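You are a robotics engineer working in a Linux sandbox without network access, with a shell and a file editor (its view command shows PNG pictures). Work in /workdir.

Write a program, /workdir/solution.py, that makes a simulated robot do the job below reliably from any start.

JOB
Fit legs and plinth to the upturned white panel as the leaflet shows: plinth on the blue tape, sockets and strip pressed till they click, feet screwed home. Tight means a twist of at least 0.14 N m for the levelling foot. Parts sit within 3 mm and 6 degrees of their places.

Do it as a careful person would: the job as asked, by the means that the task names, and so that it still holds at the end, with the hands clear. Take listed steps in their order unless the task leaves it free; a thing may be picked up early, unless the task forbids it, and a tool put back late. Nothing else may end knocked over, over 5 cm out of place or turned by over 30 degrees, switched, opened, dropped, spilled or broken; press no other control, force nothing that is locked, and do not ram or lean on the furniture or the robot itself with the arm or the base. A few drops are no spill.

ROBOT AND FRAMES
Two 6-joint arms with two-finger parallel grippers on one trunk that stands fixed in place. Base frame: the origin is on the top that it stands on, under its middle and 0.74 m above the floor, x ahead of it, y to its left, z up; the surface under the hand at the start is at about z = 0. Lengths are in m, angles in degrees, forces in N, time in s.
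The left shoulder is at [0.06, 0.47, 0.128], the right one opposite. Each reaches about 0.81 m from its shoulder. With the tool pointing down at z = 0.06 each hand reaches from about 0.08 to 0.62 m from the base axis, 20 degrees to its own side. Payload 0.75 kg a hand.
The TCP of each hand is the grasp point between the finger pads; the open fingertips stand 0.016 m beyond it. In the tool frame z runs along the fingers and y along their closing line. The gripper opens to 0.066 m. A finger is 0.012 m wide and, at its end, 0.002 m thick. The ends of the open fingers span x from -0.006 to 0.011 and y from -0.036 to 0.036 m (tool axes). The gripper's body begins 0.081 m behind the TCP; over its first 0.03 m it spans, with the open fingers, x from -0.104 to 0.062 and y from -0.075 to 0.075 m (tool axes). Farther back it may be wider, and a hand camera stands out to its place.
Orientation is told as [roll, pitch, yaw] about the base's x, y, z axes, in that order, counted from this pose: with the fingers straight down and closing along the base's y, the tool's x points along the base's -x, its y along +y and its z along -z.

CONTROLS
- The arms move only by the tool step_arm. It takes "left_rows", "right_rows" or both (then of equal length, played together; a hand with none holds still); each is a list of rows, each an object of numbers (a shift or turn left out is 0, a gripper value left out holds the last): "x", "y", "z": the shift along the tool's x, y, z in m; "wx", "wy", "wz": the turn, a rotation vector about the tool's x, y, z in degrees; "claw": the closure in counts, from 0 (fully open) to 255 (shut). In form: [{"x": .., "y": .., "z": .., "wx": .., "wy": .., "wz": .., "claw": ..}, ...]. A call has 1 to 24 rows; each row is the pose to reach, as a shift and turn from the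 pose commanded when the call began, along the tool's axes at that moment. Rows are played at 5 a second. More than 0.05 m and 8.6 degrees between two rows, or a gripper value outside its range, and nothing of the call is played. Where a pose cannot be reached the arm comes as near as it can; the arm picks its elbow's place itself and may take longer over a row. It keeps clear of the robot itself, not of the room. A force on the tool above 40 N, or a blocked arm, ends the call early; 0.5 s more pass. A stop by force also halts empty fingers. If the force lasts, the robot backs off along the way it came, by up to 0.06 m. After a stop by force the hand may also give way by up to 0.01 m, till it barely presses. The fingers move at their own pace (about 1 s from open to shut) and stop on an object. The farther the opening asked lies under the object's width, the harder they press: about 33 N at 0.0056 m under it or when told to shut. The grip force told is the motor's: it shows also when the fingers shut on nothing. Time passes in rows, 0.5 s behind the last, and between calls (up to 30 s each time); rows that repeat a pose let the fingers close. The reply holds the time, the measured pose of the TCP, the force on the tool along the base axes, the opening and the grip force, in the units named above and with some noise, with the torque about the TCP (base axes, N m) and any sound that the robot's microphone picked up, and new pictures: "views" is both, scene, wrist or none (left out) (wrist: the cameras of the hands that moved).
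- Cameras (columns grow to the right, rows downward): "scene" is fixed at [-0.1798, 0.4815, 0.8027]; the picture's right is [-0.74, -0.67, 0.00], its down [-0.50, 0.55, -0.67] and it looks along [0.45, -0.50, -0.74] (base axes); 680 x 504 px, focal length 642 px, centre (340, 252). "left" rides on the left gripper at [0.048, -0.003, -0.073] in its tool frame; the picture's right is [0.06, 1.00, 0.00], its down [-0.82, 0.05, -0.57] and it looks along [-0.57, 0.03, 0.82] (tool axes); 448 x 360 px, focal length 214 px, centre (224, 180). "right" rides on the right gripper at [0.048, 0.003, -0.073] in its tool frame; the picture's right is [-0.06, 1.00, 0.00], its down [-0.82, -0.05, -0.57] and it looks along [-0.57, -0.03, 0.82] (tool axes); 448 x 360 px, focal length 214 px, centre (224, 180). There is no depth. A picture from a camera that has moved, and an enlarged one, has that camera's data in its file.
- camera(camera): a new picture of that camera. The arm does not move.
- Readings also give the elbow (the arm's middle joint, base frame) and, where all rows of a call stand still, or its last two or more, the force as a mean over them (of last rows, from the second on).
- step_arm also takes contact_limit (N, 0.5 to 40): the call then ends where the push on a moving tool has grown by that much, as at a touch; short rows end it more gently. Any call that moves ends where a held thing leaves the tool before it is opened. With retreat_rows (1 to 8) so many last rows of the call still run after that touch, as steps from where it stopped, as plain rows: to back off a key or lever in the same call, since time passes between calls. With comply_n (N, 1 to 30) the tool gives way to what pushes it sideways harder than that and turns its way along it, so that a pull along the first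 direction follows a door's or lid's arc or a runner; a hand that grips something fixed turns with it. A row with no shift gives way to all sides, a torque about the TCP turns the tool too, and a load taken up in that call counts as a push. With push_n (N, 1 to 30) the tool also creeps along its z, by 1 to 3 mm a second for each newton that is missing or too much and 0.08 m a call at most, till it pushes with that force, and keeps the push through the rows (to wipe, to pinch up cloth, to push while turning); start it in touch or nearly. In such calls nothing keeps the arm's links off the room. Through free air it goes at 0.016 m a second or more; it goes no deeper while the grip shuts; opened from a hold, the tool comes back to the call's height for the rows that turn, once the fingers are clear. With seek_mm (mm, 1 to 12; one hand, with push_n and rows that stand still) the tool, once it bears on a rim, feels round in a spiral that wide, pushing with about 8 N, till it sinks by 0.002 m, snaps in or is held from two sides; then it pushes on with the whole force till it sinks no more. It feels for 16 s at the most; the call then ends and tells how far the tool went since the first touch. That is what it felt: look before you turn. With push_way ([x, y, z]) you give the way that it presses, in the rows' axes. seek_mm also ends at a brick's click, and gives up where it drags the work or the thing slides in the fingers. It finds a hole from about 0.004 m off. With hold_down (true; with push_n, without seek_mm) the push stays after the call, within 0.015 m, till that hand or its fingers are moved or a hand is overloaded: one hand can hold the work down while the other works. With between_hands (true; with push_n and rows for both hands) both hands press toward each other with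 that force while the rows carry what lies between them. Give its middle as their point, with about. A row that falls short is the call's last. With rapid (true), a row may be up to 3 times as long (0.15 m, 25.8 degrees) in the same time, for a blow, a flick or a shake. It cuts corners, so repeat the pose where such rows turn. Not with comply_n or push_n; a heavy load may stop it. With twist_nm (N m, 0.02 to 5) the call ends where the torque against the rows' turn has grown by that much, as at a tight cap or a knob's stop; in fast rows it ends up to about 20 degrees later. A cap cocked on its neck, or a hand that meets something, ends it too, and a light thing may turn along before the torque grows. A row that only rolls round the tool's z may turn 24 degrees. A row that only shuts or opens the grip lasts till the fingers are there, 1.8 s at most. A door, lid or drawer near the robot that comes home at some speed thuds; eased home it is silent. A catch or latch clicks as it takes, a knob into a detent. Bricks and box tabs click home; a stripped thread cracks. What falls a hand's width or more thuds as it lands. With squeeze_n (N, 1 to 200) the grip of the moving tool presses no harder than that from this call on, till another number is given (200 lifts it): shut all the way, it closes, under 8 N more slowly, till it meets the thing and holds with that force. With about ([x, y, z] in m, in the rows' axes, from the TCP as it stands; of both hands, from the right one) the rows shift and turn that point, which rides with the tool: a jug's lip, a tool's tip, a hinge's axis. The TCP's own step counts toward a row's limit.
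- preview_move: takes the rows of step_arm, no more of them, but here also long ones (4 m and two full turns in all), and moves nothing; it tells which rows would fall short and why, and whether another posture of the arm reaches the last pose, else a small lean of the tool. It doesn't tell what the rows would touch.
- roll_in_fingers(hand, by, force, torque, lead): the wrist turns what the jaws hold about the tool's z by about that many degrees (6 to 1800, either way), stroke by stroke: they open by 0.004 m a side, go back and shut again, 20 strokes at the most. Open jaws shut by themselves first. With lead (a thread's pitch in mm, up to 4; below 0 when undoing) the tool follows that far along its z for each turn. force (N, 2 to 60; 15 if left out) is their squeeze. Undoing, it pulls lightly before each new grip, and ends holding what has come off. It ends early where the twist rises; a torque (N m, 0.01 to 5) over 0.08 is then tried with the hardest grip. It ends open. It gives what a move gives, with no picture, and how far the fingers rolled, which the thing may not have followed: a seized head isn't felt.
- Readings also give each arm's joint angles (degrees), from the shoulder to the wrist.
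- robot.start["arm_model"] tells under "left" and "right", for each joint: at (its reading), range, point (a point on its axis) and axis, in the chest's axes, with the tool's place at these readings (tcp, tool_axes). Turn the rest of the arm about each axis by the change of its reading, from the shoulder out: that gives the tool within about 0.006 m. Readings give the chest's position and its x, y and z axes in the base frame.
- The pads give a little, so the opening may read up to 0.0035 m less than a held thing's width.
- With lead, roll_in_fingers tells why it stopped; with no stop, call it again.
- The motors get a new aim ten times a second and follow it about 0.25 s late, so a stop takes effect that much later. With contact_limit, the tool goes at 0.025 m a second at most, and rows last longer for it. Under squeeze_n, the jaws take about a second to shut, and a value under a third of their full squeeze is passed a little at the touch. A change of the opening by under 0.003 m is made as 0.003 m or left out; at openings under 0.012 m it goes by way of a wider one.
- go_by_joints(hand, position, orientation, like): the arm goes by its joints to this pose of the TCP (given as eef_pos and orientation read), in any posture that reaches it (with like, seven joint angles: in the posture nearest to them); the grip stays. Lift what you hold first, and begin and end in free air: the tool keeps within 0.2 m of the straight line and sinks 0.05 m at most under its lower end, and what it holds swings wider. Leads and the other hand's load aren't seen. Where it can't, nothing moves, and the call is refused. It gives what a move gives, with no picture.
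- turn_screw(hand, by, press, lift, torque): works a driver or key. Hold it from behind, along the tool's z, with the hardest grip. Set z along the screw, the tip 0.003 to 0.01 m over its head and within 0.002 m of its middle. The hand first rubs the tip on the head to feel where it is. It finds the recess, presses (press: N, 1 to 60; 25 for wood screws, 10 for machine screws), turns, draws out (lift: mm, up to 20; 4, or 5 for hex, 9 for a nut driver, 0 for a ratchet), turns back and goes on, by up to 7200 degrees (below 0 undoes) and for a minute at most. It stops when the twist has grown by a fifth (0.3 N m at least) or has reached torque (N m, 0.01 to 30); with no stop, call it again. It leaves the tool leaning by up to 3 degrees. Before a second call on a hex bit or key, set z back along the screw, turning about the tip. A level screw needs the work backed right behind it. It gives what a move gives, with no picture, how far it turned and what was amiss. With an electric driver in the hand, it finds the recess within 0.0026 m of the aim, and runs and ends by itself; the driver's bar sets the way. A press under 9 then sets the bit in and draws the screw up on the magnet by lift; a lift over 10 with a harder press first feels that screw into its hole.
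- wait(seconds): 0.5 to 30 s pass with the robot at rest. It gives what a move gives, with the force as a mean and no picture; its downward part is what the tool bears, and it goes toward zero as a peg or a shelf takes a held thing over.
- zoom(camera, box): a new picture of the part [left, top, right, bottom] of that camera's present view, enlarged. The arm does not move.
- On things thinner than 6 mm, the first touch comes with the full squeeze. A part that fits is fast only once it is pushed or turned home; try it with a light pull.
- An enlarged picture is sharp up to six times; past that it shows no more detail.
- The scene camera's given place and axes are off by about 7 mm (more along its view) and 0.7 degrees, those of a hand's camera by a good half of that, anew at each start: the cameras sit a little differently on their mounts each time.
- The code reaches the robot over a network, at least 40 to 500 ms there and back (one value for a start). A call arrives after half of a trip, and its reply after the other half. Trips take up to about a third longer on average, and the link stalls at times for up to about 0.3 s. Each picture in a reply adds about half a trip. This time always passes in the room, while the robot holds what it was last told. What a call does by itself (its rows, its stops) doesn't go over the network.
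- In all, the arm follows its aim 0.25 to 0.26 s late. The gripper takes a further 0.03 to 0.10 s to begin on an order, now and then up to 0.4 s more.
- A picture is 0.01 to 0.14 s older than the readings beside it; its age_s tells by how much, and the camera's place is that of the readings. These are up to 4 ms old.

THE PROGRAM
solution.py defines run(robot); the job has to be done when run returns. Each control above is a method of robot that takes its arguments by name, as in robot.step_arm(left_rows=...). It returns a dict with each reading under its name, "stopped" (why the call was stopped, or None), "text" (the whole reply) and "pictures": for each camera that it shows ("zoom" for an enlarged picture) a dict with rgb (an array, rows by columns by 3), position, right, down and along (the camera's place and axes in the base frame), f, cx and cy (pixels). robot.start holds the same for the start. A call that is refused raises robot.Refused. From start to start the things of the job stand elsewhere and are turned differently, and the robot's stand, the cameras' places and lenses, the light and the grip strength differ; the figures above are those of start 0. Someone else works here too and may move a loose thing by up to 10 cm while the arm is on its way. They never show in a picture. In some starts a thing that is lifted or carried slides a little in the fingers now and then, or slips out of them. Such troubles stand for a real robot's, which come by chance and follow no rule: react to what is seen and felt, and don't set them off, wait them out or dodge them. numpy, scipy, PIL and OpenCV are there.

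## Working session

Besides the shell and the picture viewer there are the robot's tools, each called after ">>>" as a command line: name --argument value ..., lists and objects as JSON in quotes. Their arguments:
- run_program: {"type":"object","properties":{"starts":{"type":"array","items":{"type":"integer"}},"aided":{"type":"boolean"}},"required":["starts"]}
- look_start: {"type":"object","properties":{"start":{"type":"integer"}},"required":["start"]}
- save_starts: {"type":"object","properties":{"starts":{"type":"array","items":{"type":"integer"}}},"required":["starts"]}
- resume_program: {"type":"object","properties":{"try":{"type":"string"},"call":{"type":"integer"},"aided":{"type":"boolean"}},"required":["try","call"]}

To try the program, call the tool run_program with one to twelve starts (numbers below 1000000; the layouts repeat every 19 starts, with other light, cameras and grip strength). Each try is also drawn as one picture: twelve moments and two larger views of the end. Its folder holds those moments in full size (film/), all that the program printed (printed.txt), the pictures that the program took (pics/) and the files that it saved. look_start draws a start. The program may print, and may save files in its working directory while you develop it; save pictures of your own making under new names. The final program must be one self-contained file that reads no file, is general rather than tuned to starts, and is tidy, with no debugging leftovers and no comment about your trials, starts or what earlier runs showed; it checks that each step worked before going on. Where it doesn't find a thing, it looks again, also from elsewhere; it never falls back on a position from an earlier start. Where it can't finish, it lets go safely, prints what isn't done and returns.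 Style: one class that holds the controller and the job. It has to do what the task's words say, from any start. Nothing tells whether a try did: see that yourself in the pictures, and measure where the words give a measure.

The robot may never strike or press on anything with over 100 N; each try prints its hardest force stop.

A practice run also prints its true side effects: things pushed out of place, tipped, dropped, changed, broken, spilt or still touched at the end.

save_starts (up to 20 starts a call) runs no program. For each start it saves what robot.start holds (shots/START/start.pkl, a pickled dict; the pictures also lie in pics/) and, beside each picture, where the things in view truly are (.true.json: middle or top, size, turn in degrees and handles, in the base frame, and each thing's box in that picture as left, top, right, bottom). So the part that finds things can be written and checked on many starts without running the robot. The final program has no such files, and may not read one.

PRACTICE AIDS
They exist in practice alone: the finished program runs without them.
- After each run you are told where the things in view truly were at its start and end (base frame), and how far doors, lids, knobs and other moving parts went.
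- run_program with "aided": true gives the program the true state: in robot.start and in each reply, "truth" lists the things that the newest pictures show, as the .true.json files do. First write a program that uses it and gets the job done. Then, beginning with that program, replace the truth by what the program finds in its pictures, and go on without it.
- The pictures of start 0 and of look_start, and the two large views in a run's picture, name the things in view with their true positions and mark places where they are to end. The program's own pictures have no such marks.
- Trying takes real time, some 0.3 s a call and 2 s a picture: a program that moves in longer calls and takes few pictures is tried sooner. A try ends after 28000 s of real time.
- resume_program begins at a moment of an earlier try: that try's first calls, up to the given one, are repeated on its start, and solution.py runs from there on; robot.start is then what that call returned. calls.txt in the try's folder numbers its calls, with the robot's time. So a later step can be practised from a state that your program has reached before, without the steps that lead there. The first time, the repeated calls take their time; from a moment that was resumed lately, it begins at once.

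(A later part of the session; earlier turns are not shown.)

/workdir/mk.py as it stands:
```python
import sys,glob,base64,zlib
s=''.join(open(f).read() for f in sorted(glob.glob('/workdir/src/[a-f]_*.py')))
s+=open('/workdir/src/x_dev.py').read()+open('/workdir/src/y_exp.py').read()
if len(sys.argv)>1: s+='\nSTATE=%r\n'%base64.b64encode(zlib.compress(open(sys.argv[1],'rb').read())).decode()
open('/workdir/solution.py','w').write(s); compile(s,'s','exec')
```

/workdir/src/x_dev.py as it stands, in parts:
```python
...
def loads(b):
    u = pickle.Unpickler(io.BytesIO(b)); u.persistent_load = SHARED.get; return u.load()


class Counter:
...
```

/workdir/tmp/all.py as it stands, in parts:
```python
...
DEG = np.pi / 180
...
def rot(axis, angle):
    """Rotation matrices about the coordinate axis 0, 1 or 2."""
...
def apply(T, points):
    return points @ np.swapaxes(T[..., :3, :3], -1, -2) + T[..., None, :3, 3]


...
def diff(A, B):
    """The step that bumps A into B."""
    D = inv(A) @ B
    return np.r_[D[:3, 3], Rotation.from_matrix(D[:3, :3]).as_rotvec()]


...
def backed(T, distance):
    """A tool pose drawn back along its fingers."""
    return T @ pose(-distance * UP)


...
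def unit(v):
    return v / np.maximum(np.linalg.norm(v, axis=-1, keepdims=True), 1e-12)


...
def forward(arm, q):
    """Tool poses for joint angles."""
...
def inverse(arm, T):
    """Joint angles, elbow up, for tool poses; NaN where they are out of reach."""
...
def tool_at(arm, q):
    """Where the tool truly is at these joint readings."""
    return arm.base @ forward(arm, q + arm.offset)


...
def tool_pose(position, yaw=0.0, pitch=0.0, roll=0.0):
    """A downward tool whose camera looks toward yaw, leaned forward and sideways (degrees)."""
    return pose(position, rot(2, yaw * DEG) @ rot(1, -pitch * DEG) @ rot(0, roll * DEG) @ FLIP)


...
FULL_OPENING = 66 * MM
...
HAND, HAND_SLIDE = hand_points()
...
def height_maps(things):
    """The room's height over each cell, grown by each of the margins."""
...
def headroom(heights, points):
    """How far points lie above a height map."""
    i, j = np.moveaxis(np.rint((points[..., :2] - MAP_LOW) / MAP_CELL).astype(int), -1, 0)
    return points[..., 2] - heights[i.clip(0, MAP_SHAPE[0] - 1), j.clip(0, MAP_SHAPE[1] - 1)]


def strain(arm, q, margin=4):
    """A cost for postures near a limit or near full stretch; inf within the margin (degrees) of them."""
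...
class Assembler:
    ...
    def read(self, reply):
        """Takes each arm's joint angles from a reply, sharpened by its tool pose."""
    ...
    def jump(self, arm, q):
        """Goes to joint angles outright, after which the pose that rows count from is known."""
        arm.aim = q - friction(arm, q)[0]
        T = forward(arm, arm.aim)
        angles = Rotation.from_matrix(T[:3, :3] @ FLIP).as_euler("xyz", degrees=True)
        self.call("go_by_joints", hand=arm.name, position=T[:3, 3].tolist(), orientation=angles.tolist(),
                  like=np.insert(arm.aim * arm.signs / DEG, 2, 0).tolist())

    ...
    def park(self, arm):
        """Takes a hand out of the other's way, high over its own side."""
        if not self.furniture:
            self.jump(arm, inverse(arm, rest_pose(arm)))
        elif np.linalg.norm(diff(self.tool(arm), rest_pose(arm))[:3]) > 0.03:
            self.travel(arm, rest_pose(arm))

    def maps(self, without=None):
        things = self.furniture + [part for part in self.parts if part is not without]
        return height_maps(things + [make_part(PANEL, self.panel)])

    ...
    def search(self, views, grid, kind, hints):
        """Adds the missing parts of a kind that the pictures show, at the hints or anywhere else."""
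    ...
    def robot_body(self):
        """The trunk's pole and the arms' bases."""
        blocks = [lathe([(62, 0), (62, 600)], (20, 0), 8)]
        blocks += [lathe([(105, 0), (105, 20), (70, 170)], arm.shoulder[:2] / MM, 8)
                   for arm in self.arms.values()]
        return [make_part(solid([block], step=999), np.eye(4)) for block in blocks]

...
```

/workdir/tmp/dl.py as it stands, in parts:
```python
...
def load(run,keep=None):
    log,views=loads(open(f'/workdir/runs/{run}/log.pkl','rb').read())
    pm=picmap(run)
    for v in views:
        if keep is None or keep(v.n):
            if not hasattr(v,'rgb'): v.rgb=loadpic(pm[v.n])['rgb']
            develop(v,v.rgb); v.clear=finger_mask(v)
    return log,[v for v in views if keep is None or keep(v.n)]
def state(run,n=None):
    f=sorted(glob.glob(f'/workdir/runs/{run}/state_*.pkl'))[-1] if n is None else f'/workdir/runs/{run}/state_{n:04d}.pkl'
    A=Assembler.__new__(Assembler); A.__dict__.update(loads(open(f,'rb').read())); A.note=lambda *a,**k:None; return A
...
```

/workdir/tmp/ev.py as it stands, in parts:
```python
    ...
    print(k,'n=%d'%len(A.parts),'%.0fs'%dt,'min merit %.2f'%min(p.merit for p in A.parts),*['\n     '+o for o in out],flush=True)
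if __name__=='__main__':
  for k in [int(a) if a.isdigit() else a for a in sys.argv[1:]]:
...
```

View /workdir/runs/025_start13/film.png

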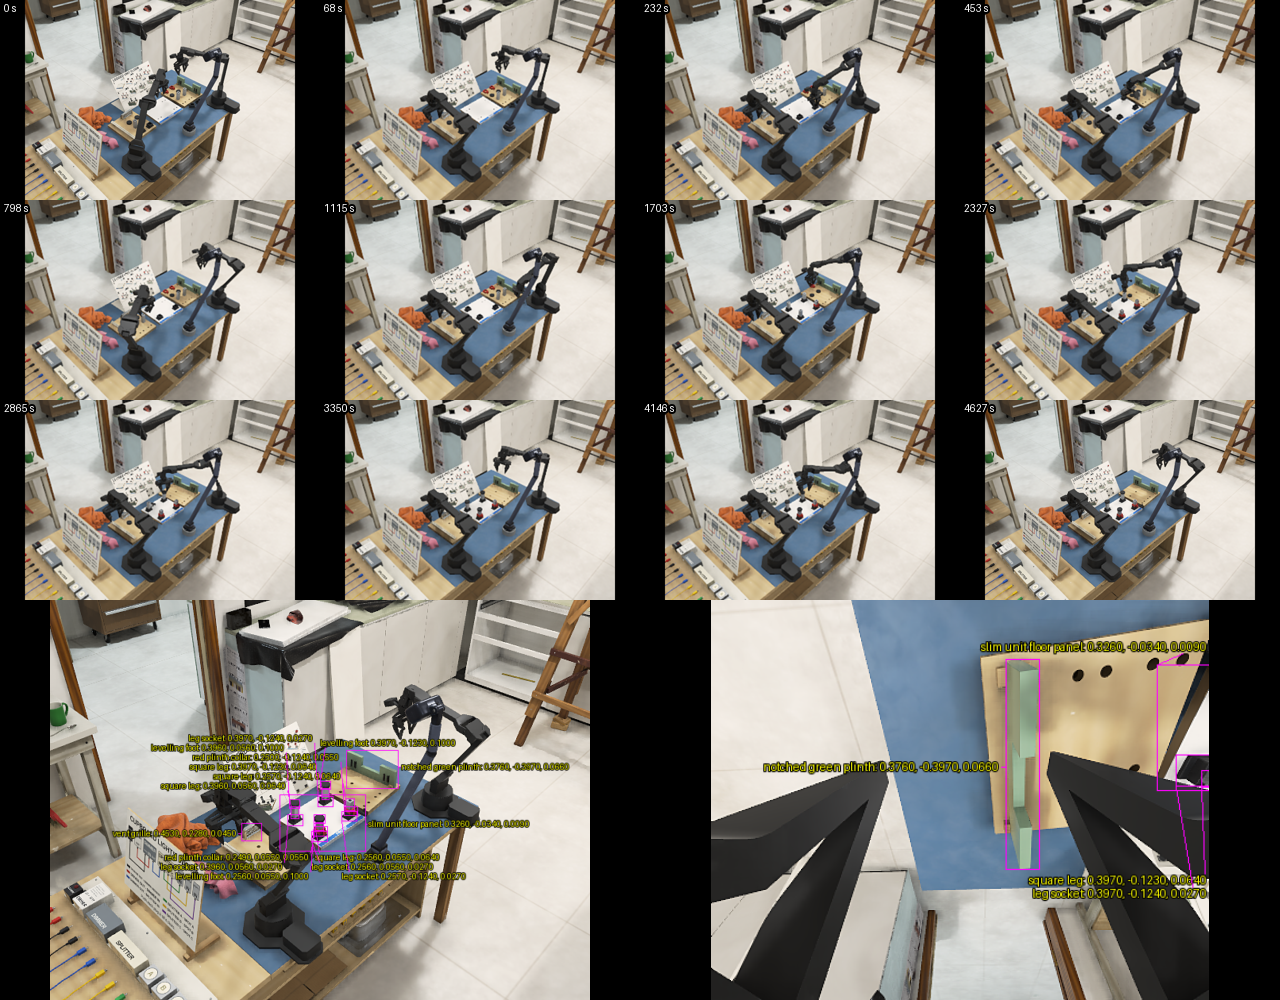

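```bash
cd /workdir && export OMP_NUM_THREADS=1 OPENBLAS_NUM_THREADS=1 && grep -v "tighten\|turned\|^ \|^$\|checkpoint\|align miss\|press " runs/025_start13/notes.txt | awk -F'[[ ]' '$2>=1299' | grep -v "grasp firm\|short by" | cut -c1-170 | head -60; cat > tmp/t13.py <<'E'
exec(open('tmp/dl.py').read())
np.set_printoptions(precision=2,suppress=True,linewidth=200)
run='025_start13'
for f in sorted(glob.glob(f'runs/{run}/state_*.pkl'))[2:22:2]:
    A=state(run,int(f[-8:-4])); print(f[-8:-4],A.arms['right'].lead[0]/DEG,A.arms['right'].lead[1]/DEG)
log,views=loads(open(f'/workdir/runs/{run}/log.pkl','rb').read()); del views
arm=A.arms['right']
np.set_printoptions(precision=1,suppress=True,linewidth=200)
for n,c,k,r,qs in log:
    if (160<=n<=174 or 447<=n<=451 or 563<=n<=571 or 760<=n<=768 or 922<=n<=927) and 'right_eef_pos' in r:
        q,aim=qs['right']
        print(n,c,len(k.get('right_rows',[])),tool_at(arm,q)[:3,3]*1000,'F',r['right_contact_force'],'w',r['right_grip_width'], q/DEG,(aim-q)/DEG)
E
python3 tmp/t13.py
```

```text
RuntimeError: the socket does not go in
RuntimeError: the fingers missed the socket
RuntimeError: the fingers missed the socket
RuntimeError: the fingers missed the leg
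RuntimeError: the panel is not where it was
RuntimeError: the panel is not where it was
RuntimeError: the fingers missed the foot
RuntimeError: the foot is not where it was
RuntimeError: the panel is not where it was
[1299 0s] panel support=0.81 n=206 off=[-0.1  0.4 -0.1  0.   0.   0. ]
[1299 0s] sits support=0.64 n=127 off=[ 0.2 -0.5  0.6  0.1 -0.  44.9]
[1299 0s] MOVE foot cost=1.03 arm=left at=[374.8 266.9  21.6] to=[246.3  44.8 101. ] stop=False
[1301 0s] pick look merit=0.78 moved=[-0.4  0.2  0.5  0.  -0.  -1.5]
[1304 3053s] gripped width=39.6 miss=[-0.3 -0.4 -0.3  0.1 -0.1 -0. ]
[1307 0s] panel support=0.75 n=332 off=[ 0.1 -0.4  0.4  0.   0.  -0. ]
[1307 0s] host support=0.79 n=60 off=[ 0.8  0.5 -0.4 -0.3  0.5  0. ]
[1309 0s] panel support=0.8 n=210 off=[-0.2  0.2  0.3 -0.   0.1  0. ]
[1309 0s] host support=0.75 n=6 off=[ 0.8  0.5 -0.4 -0.3  0.5  0. ]
[1310 3065s] hover at=[ 0.4 -0.3 21.3 -0.3 -0.3 -1.3] F=[ 1.3 -3.4  1.1] width=39.6
[1311 3068s] sunk at=[-0.2  0.4  9.5  0.7  0.9 -1.2] F=[-0.9 -1.2 -0.7] width=39.6
[1314 3074s] turning arm=left stroke=144.0 lean=0.0
[1316 0s] pick look merit=0.69 moved=[-0.9  0.7 -0.  -0.  -0.  -4.8]
[1360 0s] panel support=0.78 n=347 off=[ 0.  -0.3  0.1  0.   0.  -0. ]
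[1360 0s] sits support=0.7 n=126 off=[ 0.2 -0.  -0.2  0.3  0.5 55.2]
[1360 0s] MOVE foot cost=3.72 arm=right at=[399.6 -14.2  31.7] to=[ 246.9 -135.1  101. ] stop=False
[1364 0s] pick look merit=0.61 moved=[-2.9 -1.3  3.6 -0.  -2.4 -2.2]
[1369 3195s] gripped width=39.4 miss=[ 0.3  0.4 -1.4 -0.1  0.3 -0.2]
[1372 0s] panel support=0.85 n=194 off=[-0.3  0.   0.2 -0.  -0.   0.1]
[1372 0s] host support=0.0 n=0 off=[ 0.   0.4 -0.2 -1.5  0.   0.2]
[1374 0s] panel support=0.84 n=150 off=[-0.   0.1  0.2 -0.  -0.  -0. ]
[1374 0s] host support=0.0 n=0 off=[ 0.   0.4 -0.2 -1.5  0.   0.2]
[1376 3208s] hover at=[ 0.2 -0.1 21.3  0.6 -0.1  0.4] F=[0.6 0.3 0.4] width=39.2
[1377 3211s] sunk at=[ 0.3  0.  13.6 -0.4  0.3  0.4] F=[ 0.9 -0.4  2.4] width=39.2
[1378 3213s] sunk at=[-0.1 -0.4 13.  -0.8  0.3  0.4] F=[-0.5 -2.1  5.6] width=39.2
[1380 0s] panel support=0.84 n=148 off=[-0.   0.1  0.1 -0.  -0.  -0. ]
[1380 0s] host support=0.0 n=0 off=[ 0.   0.4 -0.2 -1.5  0.   0.2]
[1388 3229s] hover at=[-0.1  0.3 20.4  0.4 -0.2  2.1] F=[-0.1 -2.7 -1.5] width=39.2
[1389 3232s] sunk at=[-0.2  0.  12.9 -0.7  0.2  2.1] F=[-1.4 -2.5 -0.7] width=39.2
[1392 3238s] turning arm=right stroke=144.0 lean=0.0
[1394 0s] pick look merit=-0.04 moved=[ 1.2  0.4 -0.2 -0.   0.  -1.1]
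[1394 0s] SETBACK why=Traceback (most recent call last):
RuntimeError: the foot is not where it was
[1441 3357s] track support=0.69 n=3563 off=[-9.9  6.3  0.3 -0.  -0.  -0.3]
[1441 3357s] parts n=16 p=plinth 0.79 strip 0.77 grille 0.83
[1485 3497s] track support=0.72 n=3395 off=[-0.1  0.1  0.2 -0.  -0.1  0.1]
[1485 3497s] parts n=16 p=plinth 0.79 strip 0.71 grille 0.81
[1485 3497s] SETBACK why=Traceback (most recent call last):
RuntimeError: no foot can be reached
[1531 3638s] track support=0.72 n=3249 off=[ 0.2  0.   0.2 -0.  -0.  -0.1]
[1531 3638s] parts n=16 p=plinth 0.65 strip 0.74 grille 0.86
[1574 3771s] track support=0.7 n=3480 off=[-0.2 -0.1  0.3 -0.  -0.  -0. ]
[1574 3771s] parts n=16 p=plinth 0.70 strip 0.72 grille 0.85
[1574 3771s] SETBACK why=Traceback (most recent call last):
RuntimeError: no foot can be reached
[1619 3905s] track support=0.72 n=3456 off=[ 0.1  0.   0.2  0.  -0.1 -0. ]
[1619 3905s] parts n=16 p=plinth 0.80 strip 0.73 grille 0.80
[1662 4037s] track support=0.71 n=3348 off=[-0.1 -0.   0.2  0.  -0.   0.1]
[1662 4037s] parts n=16 p=plinth 0.66 strip 0.77 grille 0.81
[1662 4037s] SETBACK why=Traceback (most recent call last):
RuntimeError: no foot can be reached
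0135 [ 0.    0.    0.    0.   -0.04  0.1 ] [ 0.    0.    0.   -0.    0.15 -0.01]
0322 [ 2.16  0.    0.01  0.69 12.12 -1.57] [ 0.    1.04  0.76 -0.22  0.15  6.12]
0396 [ 2.51  0.    0.01  1.47 13.52 -1.57] [ 0.    2.56  2.1  -0.22  0.15  6.22]
0461 [ 2.56  0.    0.01  1.98 13.42 -0.73] [ 0.    3.09  2.27 -0.22  1.01  6.12]
0535 [ 2.56  0.09  0.01  1.68 12.95 -0.15] [0.2  2.89 2.34 0.17 0.6  5.82]
0572 [ 2.56  0.07  0.01  1.52 12.51  0.21] [0.18 2.69 2.34 0.22 0.26 5.62]
0639 [ 2.56  0.07  0.01  1.52 12.51  0.21] [0.18 2.69 2.34 0.22 0.26 5.62]
0682 [ 2.56  0.07  0.01  1.27 12.11  0.12] [0.18 2.69 2.34 0.13 0.08 5.43]
0746 [ 2.56  0.38  0.07  1.14 11.41  0.05] [ 0.18  2.69  2.24 -0.02  0.01  4.65]
0822 [ 2.56  0.18  0.07  0.98 11.24 -0.05] [ 0.18  2.59  2.14 -0.09 -0.05  4.45]
160 step_arm 0 [ 258.6 -470.9  270.7] F [0.0, 0.4, 0.3] w 0.0468 [ -0.7 -30.  109.7   1.2  99.    1.2] [ 0.5 -0.1 -0.4 -0.2 -0.   0.4]
161 step_arm 14 [ 159.  -337.3   76. ] F [0.4, -1.3, 0.3] w 0.0598 [ 62.3 -36.2 152.5  -8.2  56.4  54.8] [ 0.1 -0.4 -0.   0.  -0.2 -0.1]
163 step_arm 6 [ 162.7 -338.6   54. ] F [-1.9, -0.2, 4.3] w 0.0479 [ 60.4 -32.9 155.5  -8.6  49.6  54. ] [ 0.3  0.7 -0.1 -0.4 -0.9  0.7]
164 step_arm 7 [ 162.9 -340.    51.7] F [-2.0, -1.3, 3.8] w 0.0479 [ 60.4 -32.3 155.7  -8.9  49.4  54. ] [-0.5  3.5  1.3 -0.8 -5.6  1. ]
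165 step_arm 3 [ 162.9 -340.1   51.5] F [-0.9, -1.6, 3.6] w 0.0479 [ 60.4 -32.3 155.7  -8.9  49.4  54. ] [-1.   3.2  1.3  0.  -5.5  0. ]
166 step_arm 3 [ 162.8 -340.2   51.3] F [-0.8, -0.4, 2.9] w 0.0479 [ 60.4 -32.2 155.7  -8.9  49.4  54. ] [-1.   3.2  1.3 -0.  -5.5  0. ]
167 step_arm 3 [ 162.8 -340.7   51. ] F [-1.5, -1.4, 4.0] w 0.0479 [ 60.3 -32.2 155.8  -8.9  49.4  54. ] [-1.   3.2  1.2  0.  -5.5  0. ]
168 step_arm 3 [ 162.8 -340.7   50.9] F [-1.8, -1.0, 3.6] w 0.0479 [ 60.3 -32.2 155.8  -8.9  49.3  54. ] [-1.   3.2  1.2  0.  -5.5  0. ]
169 step_arm 3 [ 162.7 -340.9   50.7] F [-0.4, -0.5, 2.7] w 0.0479 [ 60.3 -32.2 155.9  -8.9  49.3  54. ] [-1.   3.2  1.2  0.  -5.5 -0. ]
170 step_arm 3 [ 162.7 -341.    50.6] F [-1.4, -0.8, 3.4] w 0.0479 [ 60.3 -32.2 155.9  -8.9  49.3  54. ] [-0.9  3.2  1.1  0.  -5.5 -0. ]
171 step_arm 3 [ 162.7 -341.1   50.5] F [-1.0, -1.0, 3.2] w 0.0479 [ 60.3 -32.2 155.9  -8.9  49.3  54. ] [-0.9  3.2  1.1  0.  -5.5  0. ]
172 step_arm 3 [ 162.7 -341.1   50.4] F [-1.3, -0.5, 2.5] w 0.0479 [ 60.3 -32.2 155.9  -9.   49.3  54. ] [-0.9  3.2  1.1  0.  -5.4 -0. ]
173 step_arm 2 [ 162.6 -341.1   50.3] F [-0.8, -0.5, 3.8] w 0.0347 [ 60.3 -32.2 155.9  -8.9  49.3  54. ] [-0.9  3.2  1.1 -0.  -5.5  0. ]
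174 step_arm 8 [ 160.  -345.1   92.2] F [0.8, 1.0, -0.4] w 0.0347 [ 61.1 -38.6 150.2  -8.1  62.3  52.7] [-0.8  1.4  1.3  0.2 -4.4 -0.4]
448 step_arm 5 [ 150.8 -351.7   49. ] F [-0.1, -1.3, 1.4] w 0.0479 [ 73.8 -12.6 146.2 -16.2  68.3 153.6] [ 0.1 -0.4 -0.3 -0.1  0.2  0.2]
449 step_arm 6 [ 151.8 -355.2   43.2] F [-1.3, 0.0, 3.3] w 0.0479 [ 73.2 -12.2 147.3 -16.6  66.6 153.6] [-0.4  0.8  0.7 -0.7 -1.9  0.6]
450 step_arm 5 [ 153.8 -348.1   36. ] F [1.4, -0.3, 2.2] w 0.0484 [ 73.4 -11.4 147.7 -17.2  63.1 152.9] [-0.2 -0.2  0.5 -0.4  1.5  0.7]
451 go_by_joints 0 [ 153.7 -348.    36. ] F [-0.1, -2.2, 1.4] w 0.0484 [ 73.4 -11.4 147.7 -17.2  63.1 152.8] [-0.  -0.4 -0.3 -0.  -0.   0.1]
564 step_arm 6 [ 312.1 -229.6  106. ] F [0.1, 1.1, -0.1] w 0.0358 [ 43.5   2.7 110.7   0.7  65.8 -44.4] [ 0.2 -0.8 -0.4  0.   0.1 -0.1]
565 step_arm 6 [ 311.8 -229.9   90.6] F [0.1, -0.1, -0.4] w 0.0358 [ 43.5   3.9 112.5   0.6  62.9 -44.4] [ 0.2 -0.8 -0.5  0.   0.1 -0.1]
566 step_arm 5 [ 311.2 -227.4   84.7] F [2.1, 2.3, -3.0] w 0.0358 [ 43.9   4.8 112.5   0.6  62.3 -44.2] [-0.1 -1.9 -0.3  0.   0.4 -0.2]
567 step_arm 3 [ 311.4 -229.3   92.2] F [1.3, 0.9, 1.4] w 0.0358 [ 43.9   3.6 112.5   0.1  63.  -43.8] [ 0.  -0.7 -0.3  0.3 -0.2 -0.4]
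568 step_arm 5 [ 311.  -229.2   84.6] F [1.7, 1.2, -4.3] w 0.0358 [ 43.9   4.8 112.5   0.2  62.7 -43.7] [-0.  -1.9 -0.3  0.2  0.1 -0.5]
569 step_arm 3 [ 310.8 -228.8   90.4] F [1.4, 3.0, 0.5] w 0.0358 [ 43.9   3.9 112.5   0.4  62.9 -43.9] [ 0.  -1.  -0.3 -0.1 -0.1 -0.3]
570 step_arm 2 [ 311.2 -229.5   90.4] F [1.2, 2.5, -0.5] w 0.0 [ 43.9   3.9 112.5   0.2  62.9 -43.7] [ 0.  -0.9 -0.3  0.2 -0.1 -0.5]
571 step_arm 2 [ 311.  -229.7   90.4] F [3.0, 3.6, 0.9] w 0.036 [ 43.9   3.8 112.6   0.2  62.9 -43.7] [ 0.  -0.9 -0.4  0.2 -0.1 -0.5]
761 step_arm 5 [254.1  52.6 125.5] F [-3.7, -8.6, -2.8] w 0.0353 [69.5 45.3 39.6  0.8 93.4 73.1] [-0.  -1.1 -0.9 -0.2  0.6  0. ]
762 step_arm 3 [255.3  51.2 125.5] F [0.9, 3.6, 0.2] w 0.0353 [69.5 45.3 39.6  0.3 93.7 73.5] [ 0.  -1.6 -0.3  0.2 -0.2 -0.4]
763 step_arm 5 [255.5  53.  128.1] F [-2.2, -6.4, -2.6] w 0.0353 [69.5 45.3 39.1  0.4 93.6 73.1] [-0.  -1.5  0.2  0.1 -0.1  0. ]
764 step_arm 3 [254.7  52.4 128.7] F [-3.3, -7.6, -3.0] w 0.0353 [69.5 45.2 39.   0.6 93.9 73.1] [ 0.  -1.6 -0.2 -0.1 -0.  -0. ]
765 step_arm 9 [255.3  52.4 122. ] F [-1.7, -4.8, -0.5] w 0.0351 [69.4 46.  38.9  0.5 93.9 73.1] [ 0.  -1.3 -0.2  0.1 -0.1 -0. ]
766 step_arm 8 [256.5  52.6 121.7] F [1.8, 2.7, 5.0] w 0.0351 [69.3 46.  39.   0.5 93.7 73.1] [ 0.1 -0.9 -0.4  0.   0.2  0. ]
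767 step_arm 7 [256.8  53.4 126.5] F [2.2, 9.1, 2.6] w 0.0351 [69.3 45.6 38.8  0.5 93.6 73.1] [-0.  -1.7 -0.2 -0.   0.1  0. ]
923 step_arm 6 [ 381.1 -232.8   56.6] F [-1.6, -1.2, -0.1] w 0.0538 [ 36.3  15.6 103.2   0.6  60.7 -38.9] [ 0.  -1.1 -0.4 -0.  -0.2  0.2]
924 step_arm 6 [ 381.2 -232.9   42.8] F [-2.3, -3.3, -1.8] w 0.0538 [ 36.3  16.8 104.4   0.4  58.2 -38.6] [-0.  -0.9 -0.4  0.1 -0.2 -0.1]
925 step_arm 3 [ 383.1 -231.4   39.8] F [0.5, -0.8, -1.9] w 0.0538 [ 36.4  17.4 104.1   0.4  57.7 -38.3] [-0.  -1.6 -0.   0.1  0.1 -0.3]
926 step_arm 3 [ 381.8 -233.1   42.4] F [1.1, -0.1, -0.8] w 0.0538 [ 36.4  17.1 104.1   0.2  58.5 -38.3] [ 0.  -1.1 -0.3  0.2 -0.3 -0.2]
927 step_arm 2 [ 385.4 -238.8   43. ] F [-1.6, -6.8, 0.2] w 0.0 [ 35.6  17.  104.   -0.2  58.8 -38.7] [ 0.8 -1.1 -0.2  0.6 -0.5  0.3]
```

```bash
cd /workdir && cp src/y_exp.py tmp/y_exp_work.py && cat > src/y_exp.py <<'E'


def experiment(s):
    rng = np.random.default_rng(1); out = []
    for arm in s.arms.values():
        s.park(arm)
    for name, count in (("right", 700), ("left", 150)):
        arm = s.arms[name]
        s.jump(arm, inverse(arm, tool_pose((0.26, 0.3 * arm.side, 0.22))))
        start = forward(arm, arm.aim); n = 0
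        while n < count:
            if n % 4:
                r, a = rng.uniform(0.11, 0.22), rng.uniform(0, 90) * DEG
                p = np.r_[arm.shoulder[:2] + r * np.array([np.cos(a), -arm.side * np.sin(a)]), rng.uniform(0.015, 0.09)]
            else:
                r, a = rng.uniform(0.05, 0.2), rng.uniform(-20, 100) * DEG
                p = np.r_[np.array([0.02, 0]) + r * np.array([np.cos(a), arm.side * np.sin(a)]), rng.uniform(0.015, 0.22)]
            T = tool_pose(p, rng.uniform(-180, 180), rng.uniform(-45, 45) * (rng.random() < 0.7), rng.uniform(-10, 10))
            q = inverse(arm, T); up = inverse(arm, backed(T, 0.06))
            if not np.isfinite(strain(arm, q)) or not np.isfinite(strain(arm, up)): continue
            n += 1
            path = np.vstack([np.linspace(arm.aim, up, 5)[1:], q])
            rows = [dict(zip(("x", "y", "z", "wx", "wy", "wz"), (diff(start, forward(arm, x)) / [1, 1, 1, DEG, DEG, DEG]).tolist())) for x in path]
            try: r = s.robot.preview_move(**{name + "_rows": rows})
            except s.robot.Refused as e: r = {"text": "REFUSED " + str(e)}
            out.append((name, q, r["text"], {k: v for k, v in r.items() if k not in ("text", "pictures", "truth")}))
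        s.park(arm)
    pickle.dump(out, open("previews.pkl", "wb"))
    for o in out[:4]: print(o[2], o[3])
E
python3 mk.py
```

```text
(no output)
```

>>> run_program --starts '[13]' --aided true

```text
start 13: the program ran to its end; ended at 307 s after 856 calls; force stops 0; side effects: none; picture: runs/026_start13/film.png
truly, at the start (base frame, m): slim unit floor panel middle [0.323, -0.039, 0.009], turned -92.0 degrees; square leg middle [0.31, 0.181, 0.06], turned -88.0 degrees; square leg middle [0.315, -0.232, 0.06], turned -90.0 degrees; square leg middle [0.307, 0.265, 0.06], turned -88.0 degrees; square leg middle [0.315, -0.316, 0.06], turned -90.0 degrees; red plinth collar middle [0.458, -0.232, 0.031], turned -90.0 degrees; red plinth collar middle [0.458, -0.316, 0.031], turned -90.0 degrees; notched green plinth middle [0.35, -0.406, 0.066], turned 0.0 degrees; vent grille middle [0.454, 0.228, 0.045], turned -88.0 degrees; leg socket middle [0.24, 0.179, 0.031], turned -88.0 degrees; levelling foot middle [0.38, 0.184, 0.021], turned -88.0 degrees; leg socket middle [0.171, -0.249, 0.019], turned -135.0 degrees; levelling foot middle [0.385, -0.232, 0.021], turned -90.0 degrees; leg socket middle [0.237, 0.263, 0.031], turned -88.0 degrees; levelling foot middle [0.377, 0.268, 0.021], turned -88.0 degrees; leg socket middle [0.172, -0.336, 0.018], turned -76.0 degrees
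truly, at the end (base frame, m): slim unit floor panel middle [0.323, -0.039, 0.009], turned -92.0 degrees; square leg middle [0.31, 0.181, 0.06], turned -88.0 degrees; square leg middle [0.315, -0.232, 0.06], turned -90.0 degrees; square leg middle [0.307, 0.265, 0.06], turned -88.0 degrees; square leg middle [0.315, -0.316, 0.06], turned -90.0 degrees; red plinth collar middle [0.458, -0.232, 0.031], turned -90.0 degrees; red plinth collar middle [0.458, -0.316, 0.031], turned -90.0 degrees; notched green plinth middle [0.35, -0.406, 0.066], turned 0.0 degrees; vent grille middle [0.454, 0.228, 0.045], turned -88.0 degrees; leg socket middle [0.24, 0.179, 0.031], turned -88.0 degrees; levelling foot middle [0.38, 0.184, 0.021], turned -88.0 degrees; leg socket middle [0.171, -0.249, 0.019], turned -135.0 degrees; levelling foot middle [0.385, -0.232, 0.021], turned -90.0 degrees; leg socket middle [0.237, 0.263, 0.031], turned -88.0 degrees; levelling foot middle [0.377, 0.268, 0.021], turned -88.0 degrees; leg socket middle [0.172, -0.336, 0.018], turned -76.0 degrees
right hand would fall short: row 4, 5 (row 4: the arm would meet the robot's body; short by 0.07 m and 27.0 degrees; another posture of the arm reaches the last pose) {'stopped': None, 'right hand would fall short': "row 4, 5 (row 4: the arm would meet the robot's body; short by 0.07 m and 27.0 degrees; another posture of the arm reaches the last pose)"}
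right hand would fall short: row 5 (row 5: the arm would meet the robot's body; short by 0.035 m and 0.0 degrees; no clear posture reaches the last pose from here; it does with the tool turned by [-15.0, 0.0, 2.0] degrees about the base axes) {'stopped': None, 'right hand would fall short': "row 5 (row 5: the arm would meet the robot's body; short by 0.035 m and 0.0 degrees; no clear posture reaches the last pose from here; it does with the tool turned by [-15.0, 0.0, 2.0] degrees about the base axes)"}
right hand would fall short: row 4, 5 (row 4: the arm would meet the robot's body; short by 0.014 m and 4.0 degrees; no clear posture reaches the last pose from here) {'stopped': None, 'right hand would fall short': "row 4, 5 (row 4: the arm would meet the robot's body; short by 0.014 m and 4.0 degrees; no clear posture reaches the last pose from here)"}
right hand would fall short: row 5 (row 5: the arm would meet the robot's body; short by 0.016 m and 0.0 degrees; no clear posture reaches the last pose from here; it does with the tool turned by [-27.0, 7.0, 10.0] degrees about the base axes) {'stopped': None, 'right hand would fall short': "row 5 (row 5: the arm would meet the robot's body; short by 0.016 m and 0.0 degrees; no clear posture reaches the last pose from here; it does with the tool turned by [-27.0, 7.0, 10.0] degrees about the base axes)"}
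```

```bash
cd /workdir && cp tmp/y_exp_work.py src/y_exp.py && export OMP_NUM_THREADS=1 OPENBLAS_NUM_THREADS=1 && cat > tmp/t14.py <<'E'
exec(open('tmp/dl.py').read())
import re,collections
np.set_printoptions(precision=1,suppress=True,linewidth=200)
out=pickle.load(open('runs/026_start13/previews.pkl','rb')); A=state('025_start13',84)
print(collections.Counter(re.sub(r'[-\d.]+','#',o[2].split(';')[0]) for o in out).most_common(12))
D=[]
for name,q,text,_ in out:
    arm=A.arms[name]; T=forward(arm,q); m=re.search(r'short: row ([\d, ]+) \(row (\d+): (.*?); short by ([\d.]+) m',text)
    rows=[int(x) for x in m[1].split(',')] if m else []
    near=np.linalg.norm(T[:2,3]-arm.shoulder[:2])<0.225
    D.append(Record(arm=arm,q=q,T=T,rows=rows,short=float(m[4]) if m else 0,near=near,why=m[3] if m else ''))
for near in (True,False):
    S=[d for d in D if d.near==near]; print(near,len(S),collections.Counter(tuple(d.rows) for d in S).most_common(6))
body=A.robot_body(); maps=height_maps(body)
pts=HAND+HAND_SLIDE*FULL_OPENING
for near in (True,False):
  for k in range(4):
    h=[(headroom(maps[k],apply(d.T,pts[HAND[:,2]<-0.02])).min()<0,5 in d.rows) for d in D if d.near==near and d.rows in([],[5],[4,5])]
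    print(near,k,sorted(collections.Counter(h).items()))
if __name__=='__main__':
  for d in [d for d in D if d.near and d.rows==[5] and d.short<0.006][:40]:
    T=d.T; r=np.linalg.norm(T[:2,3]-d.arm.shoulder[:2]); P=apply(T,pts); rr=np.linalg.norm(P[:,:2]-d.arm.shoulder[:2],axis=1); i=rr.argmin()
    print(d.arm.name,d.short,'r %.0f z %.0f'%(r*1000,T[2,3]*1000),d.q/DEG,'nearest r %.0f z %.0f'%(rr[i]*1000,P[i,2]*1000),pts[i]*1000)
E
python3 tmp/t14.py
```

```text
[('every row is in reach', 486), ("right hand would fall short: row # (row #: the arm would meet the robot's body", 138), ("right hand would fall short: row #, # (row #: the arm would meet the robot's body", 73), ('right hand would fall short: row #, # (row #: joint # at its end (# is at the shoulder)', 72), ("left hand would fall short: row # (row #: the arm would meet the robot's body", 27), ('left hand would fall short: row #, # (row #: joint # at its end (# is at the shoulder)', 21), ('right hand would fall short: row #, #, # (row #: joint # at its end (# is at the shoulder)', 13), ("left hand would fall short: row #, # (row #: the arm would meet the robot's body", 12), ("right hand would fall short: row #, #, # (row #: the arm would meet the robot's body", 4), ('left hand would fall short: row #, #, # (row #: joint # at its end (# is at the shoulder)', 4)]
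True 637 [((), 333), ((5,), 157), ((4, 5), 136), ((3, 4, 5), 11)]
False 213 [((), 153), ((4, 5), 42), ((3, 4, 5), 10), ((5,), 7), ((4,), 1)]
True 0 [((np.False_, False), 321), ((np.False_, True), 74), ((np.True_, False), 12), ((np.True_, True), 219)]
True 1 [((np.False_, False), 305), ((np.False_, True), 54), ((np.True_, False), 28), ((np.True_, True), 239)]
True 2 [((np.False_, False), 282), ((np.False_, True), 35), ((np.True_, False), 51), ((np.True_, True), 258)]
True 3 [((np.False_, False), 233), ((np.False_, True), 18), ((np.True_, False), 100), ((np.True_, True), 275)]
False 0 [((np.False_, False), 78), ((np.False_, True), 13), ((np.True_, False), 75), ((np.True_, True), 36)]
False 1 [((np.False_, False), 74), ((np.False_, True), 11), ((np.True_, False), 79), ((np.True_, True), 38)]
False 2 [((np.False_, False), 68), ((np.False_, True), 10), ((np.True_, False), 85), ((np.True_, True), 39)]
False 3 [((np.False_, False), 55), ((np.False_, True), 7), ((np.True_, False), 98), ((np.True_, True), 42)]
right 0.004 r 175 z 61 [ 37.1 -23.6 157.   41.7  61.9  54.3] nearest r 73 z 123 [-24. -78. -95.]
right 0.005 r 122 z 41 [ 87.4 -24.  153.3   0.5  63.   -2. ] nearest r 73 z 128 [ 66.    7.3 -75. ]
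right 0.005 r 179 z 38 [107.3  -7.4 151.1 -39.1  63.7 -38.2] nearest r 99 z 128 [ 24.  78. -95.]
right 0.005 r 167 z 33 [  47.1  -14.1  147.5    8.6   57.9 -130.1] nearest r 102 z 114 [-24.  78. -72.]
left 0.004 r 173 z 53 [-79.1 -30.8 154.4  -4.   49.2 -65.3] nearest r 80 z 136 [ 24.  78. -95.]
```

```bash
cd /workdir && export OMP_NUM_THREADS=1 OPENBLAS_NUM_THREADS=1 && cat > tmp/t15.py <<'E'
__name__='x'
exec(open('tmp/t14.py').read())
C=[d for d in D if d.rows==[5] and 'body' in d.why]
img=np.full((900,1200,3),255,np.uint8)
rowsout=[]
for d in C:
    T=backed(d.T,d.short); q=inverse(d.arm,T); P=apply(T,pts); arm=d.arm
    L=(P-arm.shoulder*[1,1,0])@rot(2,q[0])   # waist frame
    elbow=arm.upper*np.array([np.sin(q[1]+arm.bend),0,np.cos(q[1]+arm.bend)]); u=unit(elbow); R=L-[0,0,arm.shoulder[2]]
    t=np.clip(R@u,0,arm.upper); dist=np.linalg.norm(R-t[:,None]*u,axis=1); i=dist.argmin()
    rr=np.linalg.norm(L[:,:2],axis=1); j=rr.argmin(); tcp=np.linalg.norm(T[:2,3]-arm.shoulder[:2])
    rowsout.append((q[5]/DEG,d.near,d.short,tcp*1000,T[2,3]*1000,q/DEG,dist[i]*1000,t[i]*1000,pts[i]*1000,rr[j]*1000,L[j,2]*1000))
for r in sorted(rowsout,key=lambda r:r[0])[::3]: print(r[1],'%.3f r%.0f z%.0f'%r[2:5],r[5],'up %.0f t%.0f'%r[6:8],r[8],'axis %.0f z%.0f'%r[9:])
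print(collections.Counter((d.why,d.near) for d in D))
print([ (d.why,d.q/DEG) for d in D if 'joint' in d.why][:10])
E
python3 tmp/t15.py | tail -n +12
```

```text
True 0.010 r150 z67 [ -86.4  -34.5  152.9    4.6   59.8 -157. ] up 53 t26 [-113.   30. -105.] axis 40 z199
True 0.040 r145 z67 [  17.6  -35.9  153.7    3.9   60.2 -150.7] up 58 t26 [-113.   30. -105.] axis 46 z199
True 0.017 r152 z79 [ -99.6  -19.3  148.1   28.    75.6 -142. ] up 80 t11 [-24.  78. -72.] axis 77 z150
True 0.036 r128 z100 [ -66.4  -39.2  148.4   -4.    74.3 -136.5] up 80 t56 [-113.   30. -105.] axis 57 z208
True 0.028 r149 z101 [  17.4  -30.9  144.6   11.6   74.7 -132.6] up 89 t0 [-28.  63. -48.] axis 79 z176
True 0.029 r110 z104 [   8.5  -29.7  149.8   22.7   87.3 -130.2] up 57 t44 [-24.  78. -72.] axis 42 z187
True 0.044 r178 z57 [  33.3  -19.   150.6   31.3   61.9 -124.7] up 97 t0 [ -8.   78.  -79.7] axis 96 z145
True 0.036 r176 z53 [  23.4  -21.   154.4   36.4   59.9 -109.3] up 83 t0 [ 24.  78. -95.] axis 82 z133
True 0.038 r161 z82 [-38.5 -31.8 148.1  -0.   63.9 -98.6] up 85 t0 [-24.  78. -72.] axis 81 z154
True 0.039 r126 z99 [ 47.6 -38.9 148.4   1.6  74.7 -89.5] up 71 t0 [ -4.4  63.  -48. ] axis 56 z185
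True 0.024 r150 z82 [-70.2 -32.3 148.4   0.   66.5 -89.4] up 84 t0 [ 24.  78. -72.] axis 77 z165
True 0.044 r150 z102 [ 49.9 -41.  148.9  -0.3  67.4 -86.5] up 79 t2 [ 24.  78. -72.] axis 64 z191
False 0.032 r424 z73 [-94.6  18.3  97.1  16.6  66.  -78.3] up 278 t200 [ 24.  78. -95.] axis 341 z166
True 0.046 r143 z96 [ 95.1 -34.  149.6 -21.9  74.3 -74.8] up 69 t7 [-24.  78. -72.] axis 61 z161
True 0.040 r176 z59 [ 15.9 -35.8 157.5  17.7  47.2 -68.9] up 86 t0 [ 24.  78. -95.] axis 86 z137
True 0.051 r145 z95 [ 79.3 -34.9 147.1   1.6  70.8 -63.7] up 80 t0 [ 31.  63. -48.] axis 70 z172
True 0.035 r156 z52 [ 39.9 -27.  152.    7.4  57.6 -55.6] up 92 t0 [ 24.  78. -72.] axis 92 z153
True 0.050 r145 z107 [ 53.8 -41.4 149.7 -17.4  71.8 -51.3] up 69 t8 [ 24.  78. -72.] axis 54 z190
True 0.031 r118 z107 [ 18.6 -58.8 155.5   9.   71.2 -48.2] up 53 t0 [ 66.  22. -75.] axis 36 z195
True 0.036 r126 z102 [ 45.3 -26.8 147.  -21.6  84.1 -42. ] up 70 t33 [ 24.  78. -72.] axis 59 z179
True 0.060 r115 z106 [ 73.4 -53.4 153.2   5.9  73.5 -39.6] up 59 t4 [ 66.  22. -75.] axis 39 z205
True 0.014 r159 z65 [ 84.6 -30.9 152.4 -15.   59.4 -35.3] up 83 t0 [ 24.  78. -72.] axis 83 z126
True 0.035 r119 z101 [ 33.5 -19.5 144.6 -19.9  88.3 -28.1] up 73 t21 [ 31.  63. -48.] axis 69 z159
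True 0.021 r148 z99 [ 31.8 -25.4 142.2 -11.3  78.  -21.5] up 104 t0 [ 31.  63. -48.] axis 100 z189
True 0.027 r157 z39 [108.8  -2.8 143.4 -22.7  71.9 -15.8] up 115 t0 [ 31.  63. -48.] axis 109 z91
True 0.019 r133 z41 [ 57.1 -17.6 149.6  -7.   65.  -11.8] up 87 t0 [ 66.  22. -75.] axis 87 z132
True 0.015 r124 z99 [  0.1  -6.7 135.2  -1.6  94.   -4.7] up 113 t0 [ 8.3 33.  16. ] axis 108 z94
True 0.020 r122 z108 [ 21.6 -45.6 150.2  -9.2  75.4   1. ] up 71 t12 [ 66.  22. -75.] axis 52 z178
True 0.035 r126 z109 [  8.2 -54.3 153.2   0.5  69.9  25.3] up 61 t0 [ 66. -22. -75.] axis 38 z203
True 0.025 r142 z96 [-98.5 -23.5 142.6  12.7  79.6  29.7] up 94 t4 [ 31. -63. -48.] axis 91 z152
True 0.041 r113 z110 [-28.4 -42.7 150.4  17.9  82.   31.8] up 50 t1 [ 31. -63. -48.] axis 42 z173
True 0.021 r126 z101 [ 23.5 -40.4 148.9  -5.1  74.7  34.2] up 78 t14 [ 66. -22. -75.] axis 61 z178
True 0.031 r121 z99 [-66.  -22.7 149.8  27.3  87.1  39. ] up 58 t36 [ 24. -78. -72.] axis 51 z174
True 0.040 r134 z98 [ 67.4 -30.3 144.6   0.4  77.   51.8] up 83 t4 [ 31. -63. -48.] axis 78 z158
True 0.027 r112 z102 [ 52.8 -45.6 150.8  -0.9  76.2  57.4] up 50 t0 [ 31. -63. -48.] axis 43 z176
True 0.033 r151 z95 [ 54.2 -36.3 147.9   0.2  67.8  68.6] up 79 t5 [ 24. -78. -72.] axis 69 z189
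True 0.019 r117 z98 [  5.9 -39.3 150.5  14.6  77.9  72. ] up 59 t0 [-16.2 -63.  -48. ] axis 45 z183
True 0.045 r138 z100 [ 56.4 -34.7 146.2  -1.4  73.9  76.7] up 79 t21 [ 24. -78. -72.] axis 64 z179
True 0.024 r116 z110 [ 83.8 -50.9 151.3   0.1  74.8  88.8] up 56 t0 [ -4.4 -63.  -48. ] axis 32 z198
True 0.042 r137 z106 [-84.6 -40.4 147.7  -0.   72.6  92.3] up 78 t15 [-24. -78. -72.] axis 59 z201
True 0.061 r141 z91 [ 68.8 -39.2 155.1 -29.   73.   95.8] up 60 t8 [ 24. -78. -72.] axis 48 z175
True 0.055 r108 z108 [ 13.  -55.5 153.2  -1.5  75.4 102.4] up 43 t0 [-16.2 -63.  -48. ] axis 18 z193
True 0.021 r150 z100 [ 25.7 -36.1 146.8   0.2  69.9 110.2] up 82 t11 [-24. -78. -72.] axis 69 z173
True 0.013 r120 z100 [ -4.8 -42.4 150.1   5.3  75.1 115.2] up 59 t0 [-28. -63. -48.] axis 48 z199
True 0.053 r152 z90 [109.4 -31.2 154.5 -35.   74.7 119.6] up 59 t0 [ 24. -78. -72.] axis 56 z157
True 0.055 r107 z104 [ 31.  -53.9 154.2  12.3  76.7 125.1] up 60 t0 [-28. -63. -48.] axis 33 z205
True 0.030 r110 z108 [ 43.6 -63.2 156.4   9.8  73.4 129.3] up 56 t39 [-113.  -30. -105.] axis 19 z219
True 0.059 r160 z80 [ 93.2 -23.1 150.2 -31.1  72.2 131.6] up 83 t0 [  8.  -78.  -79.7] axis 79 z172
True 0.035 r129 z103 [ 25.2 -44.5 150.3  -2.2  72.  134.3] up 67 t0 [-28. -63. -48.] axis 61 z236
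True 0.025 r143 z83 [ 78.6 -34.9 149.6  -3.   67.2 140.7] up 85 t44 [-113.  -30. -105.] axis 68 z224
True 0.032 r149 z91 [110.  -24.4 148.6 -28.2  77.5 144.5] up 75 t13 [-24. -78. -72.] axis 71 z157
True 0.051 r124 z103 [ 27.3 -46.7 151.1  -4.5  72.9 148.7] up 66 t59 [-113.  -30. -105.] axis 37 z235
True 0.030 r114 z102 [ 28.  -47.  151.4  -1.1  75.  152.6] up 53 t64 [-113.  -30. -105.] axis 24 z236
True 0.044 r118 z107 [ 23.1 -45.5 150.4 -10.7  76.9 157.7] up 62 t74 [-113.  -30. -105.] axis 29 z245
False 0.057 r458 z79 [ 89.2  22.8  87.6  -5.3  68.2 164.5] up 234 t257 [-113.  -30. -135.] axis 337 z210
Counter({('', np.True_): 333, ("the arm would meet the robot's body", np.True_): 239, ('', np.False_): 153, ('joint 6 at its end (1 is at the shoulder)', np.True_): 65, ('joint 6 at its end (1 is at the shoulder)', np.False_): 45, ("the arm would meet the robot's body", np.False_): 15})
[('joint 6 at its end (1 is at the shoulder)', array([  97.6,   11.7,   95.6,   -1.3,   74.6, -123.8])), ('joint 6 at its end (1 is at the shoulder)', array([  84.9,  -17.6,  149.1,  -12. ,   50.4, -164.8])), ('joint 6 at its end (1 is at the shoulder)', array([  78.3,   27.6,   59.9,   -7.3,   83.2, -160.2])), ('joint 6 at its end (1 is at the shoulder)', array([  97.3,    3.4,  100.1,  -11.3,   72.3, -125.7])), ('joint 6 at its end (1 is at the shoulder)', array([  87.5,   19. ,   97.6,    3.6,   60.8, -142. ])), ('joint 6 at its end (1 is at the shoulder)', array([  47.9,  -36.5,  150.2,    1.6,   64.8, -133.5])), ('joint 6 at its end (1 is at the shoulder)', array([  96.6,  -22.9,  155.1,  -16.9,   39.9, -129.3])), ('joint 6 at its end (1 is at the shoulder)', array([  84.7,  -48.9,  170.2,  -16.1,   42.4, -155.7])), ('joint 6 at its end (1 is at the shoulder)', array([114.3,  14.7,  87.1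, -39.2, 100.4, -70.3])), ('joint 6 at its end (1 is at the shoulder)', array([ 85.8,  21. ,  88.1,  -5. ,  64.9, -98.3]))]
```

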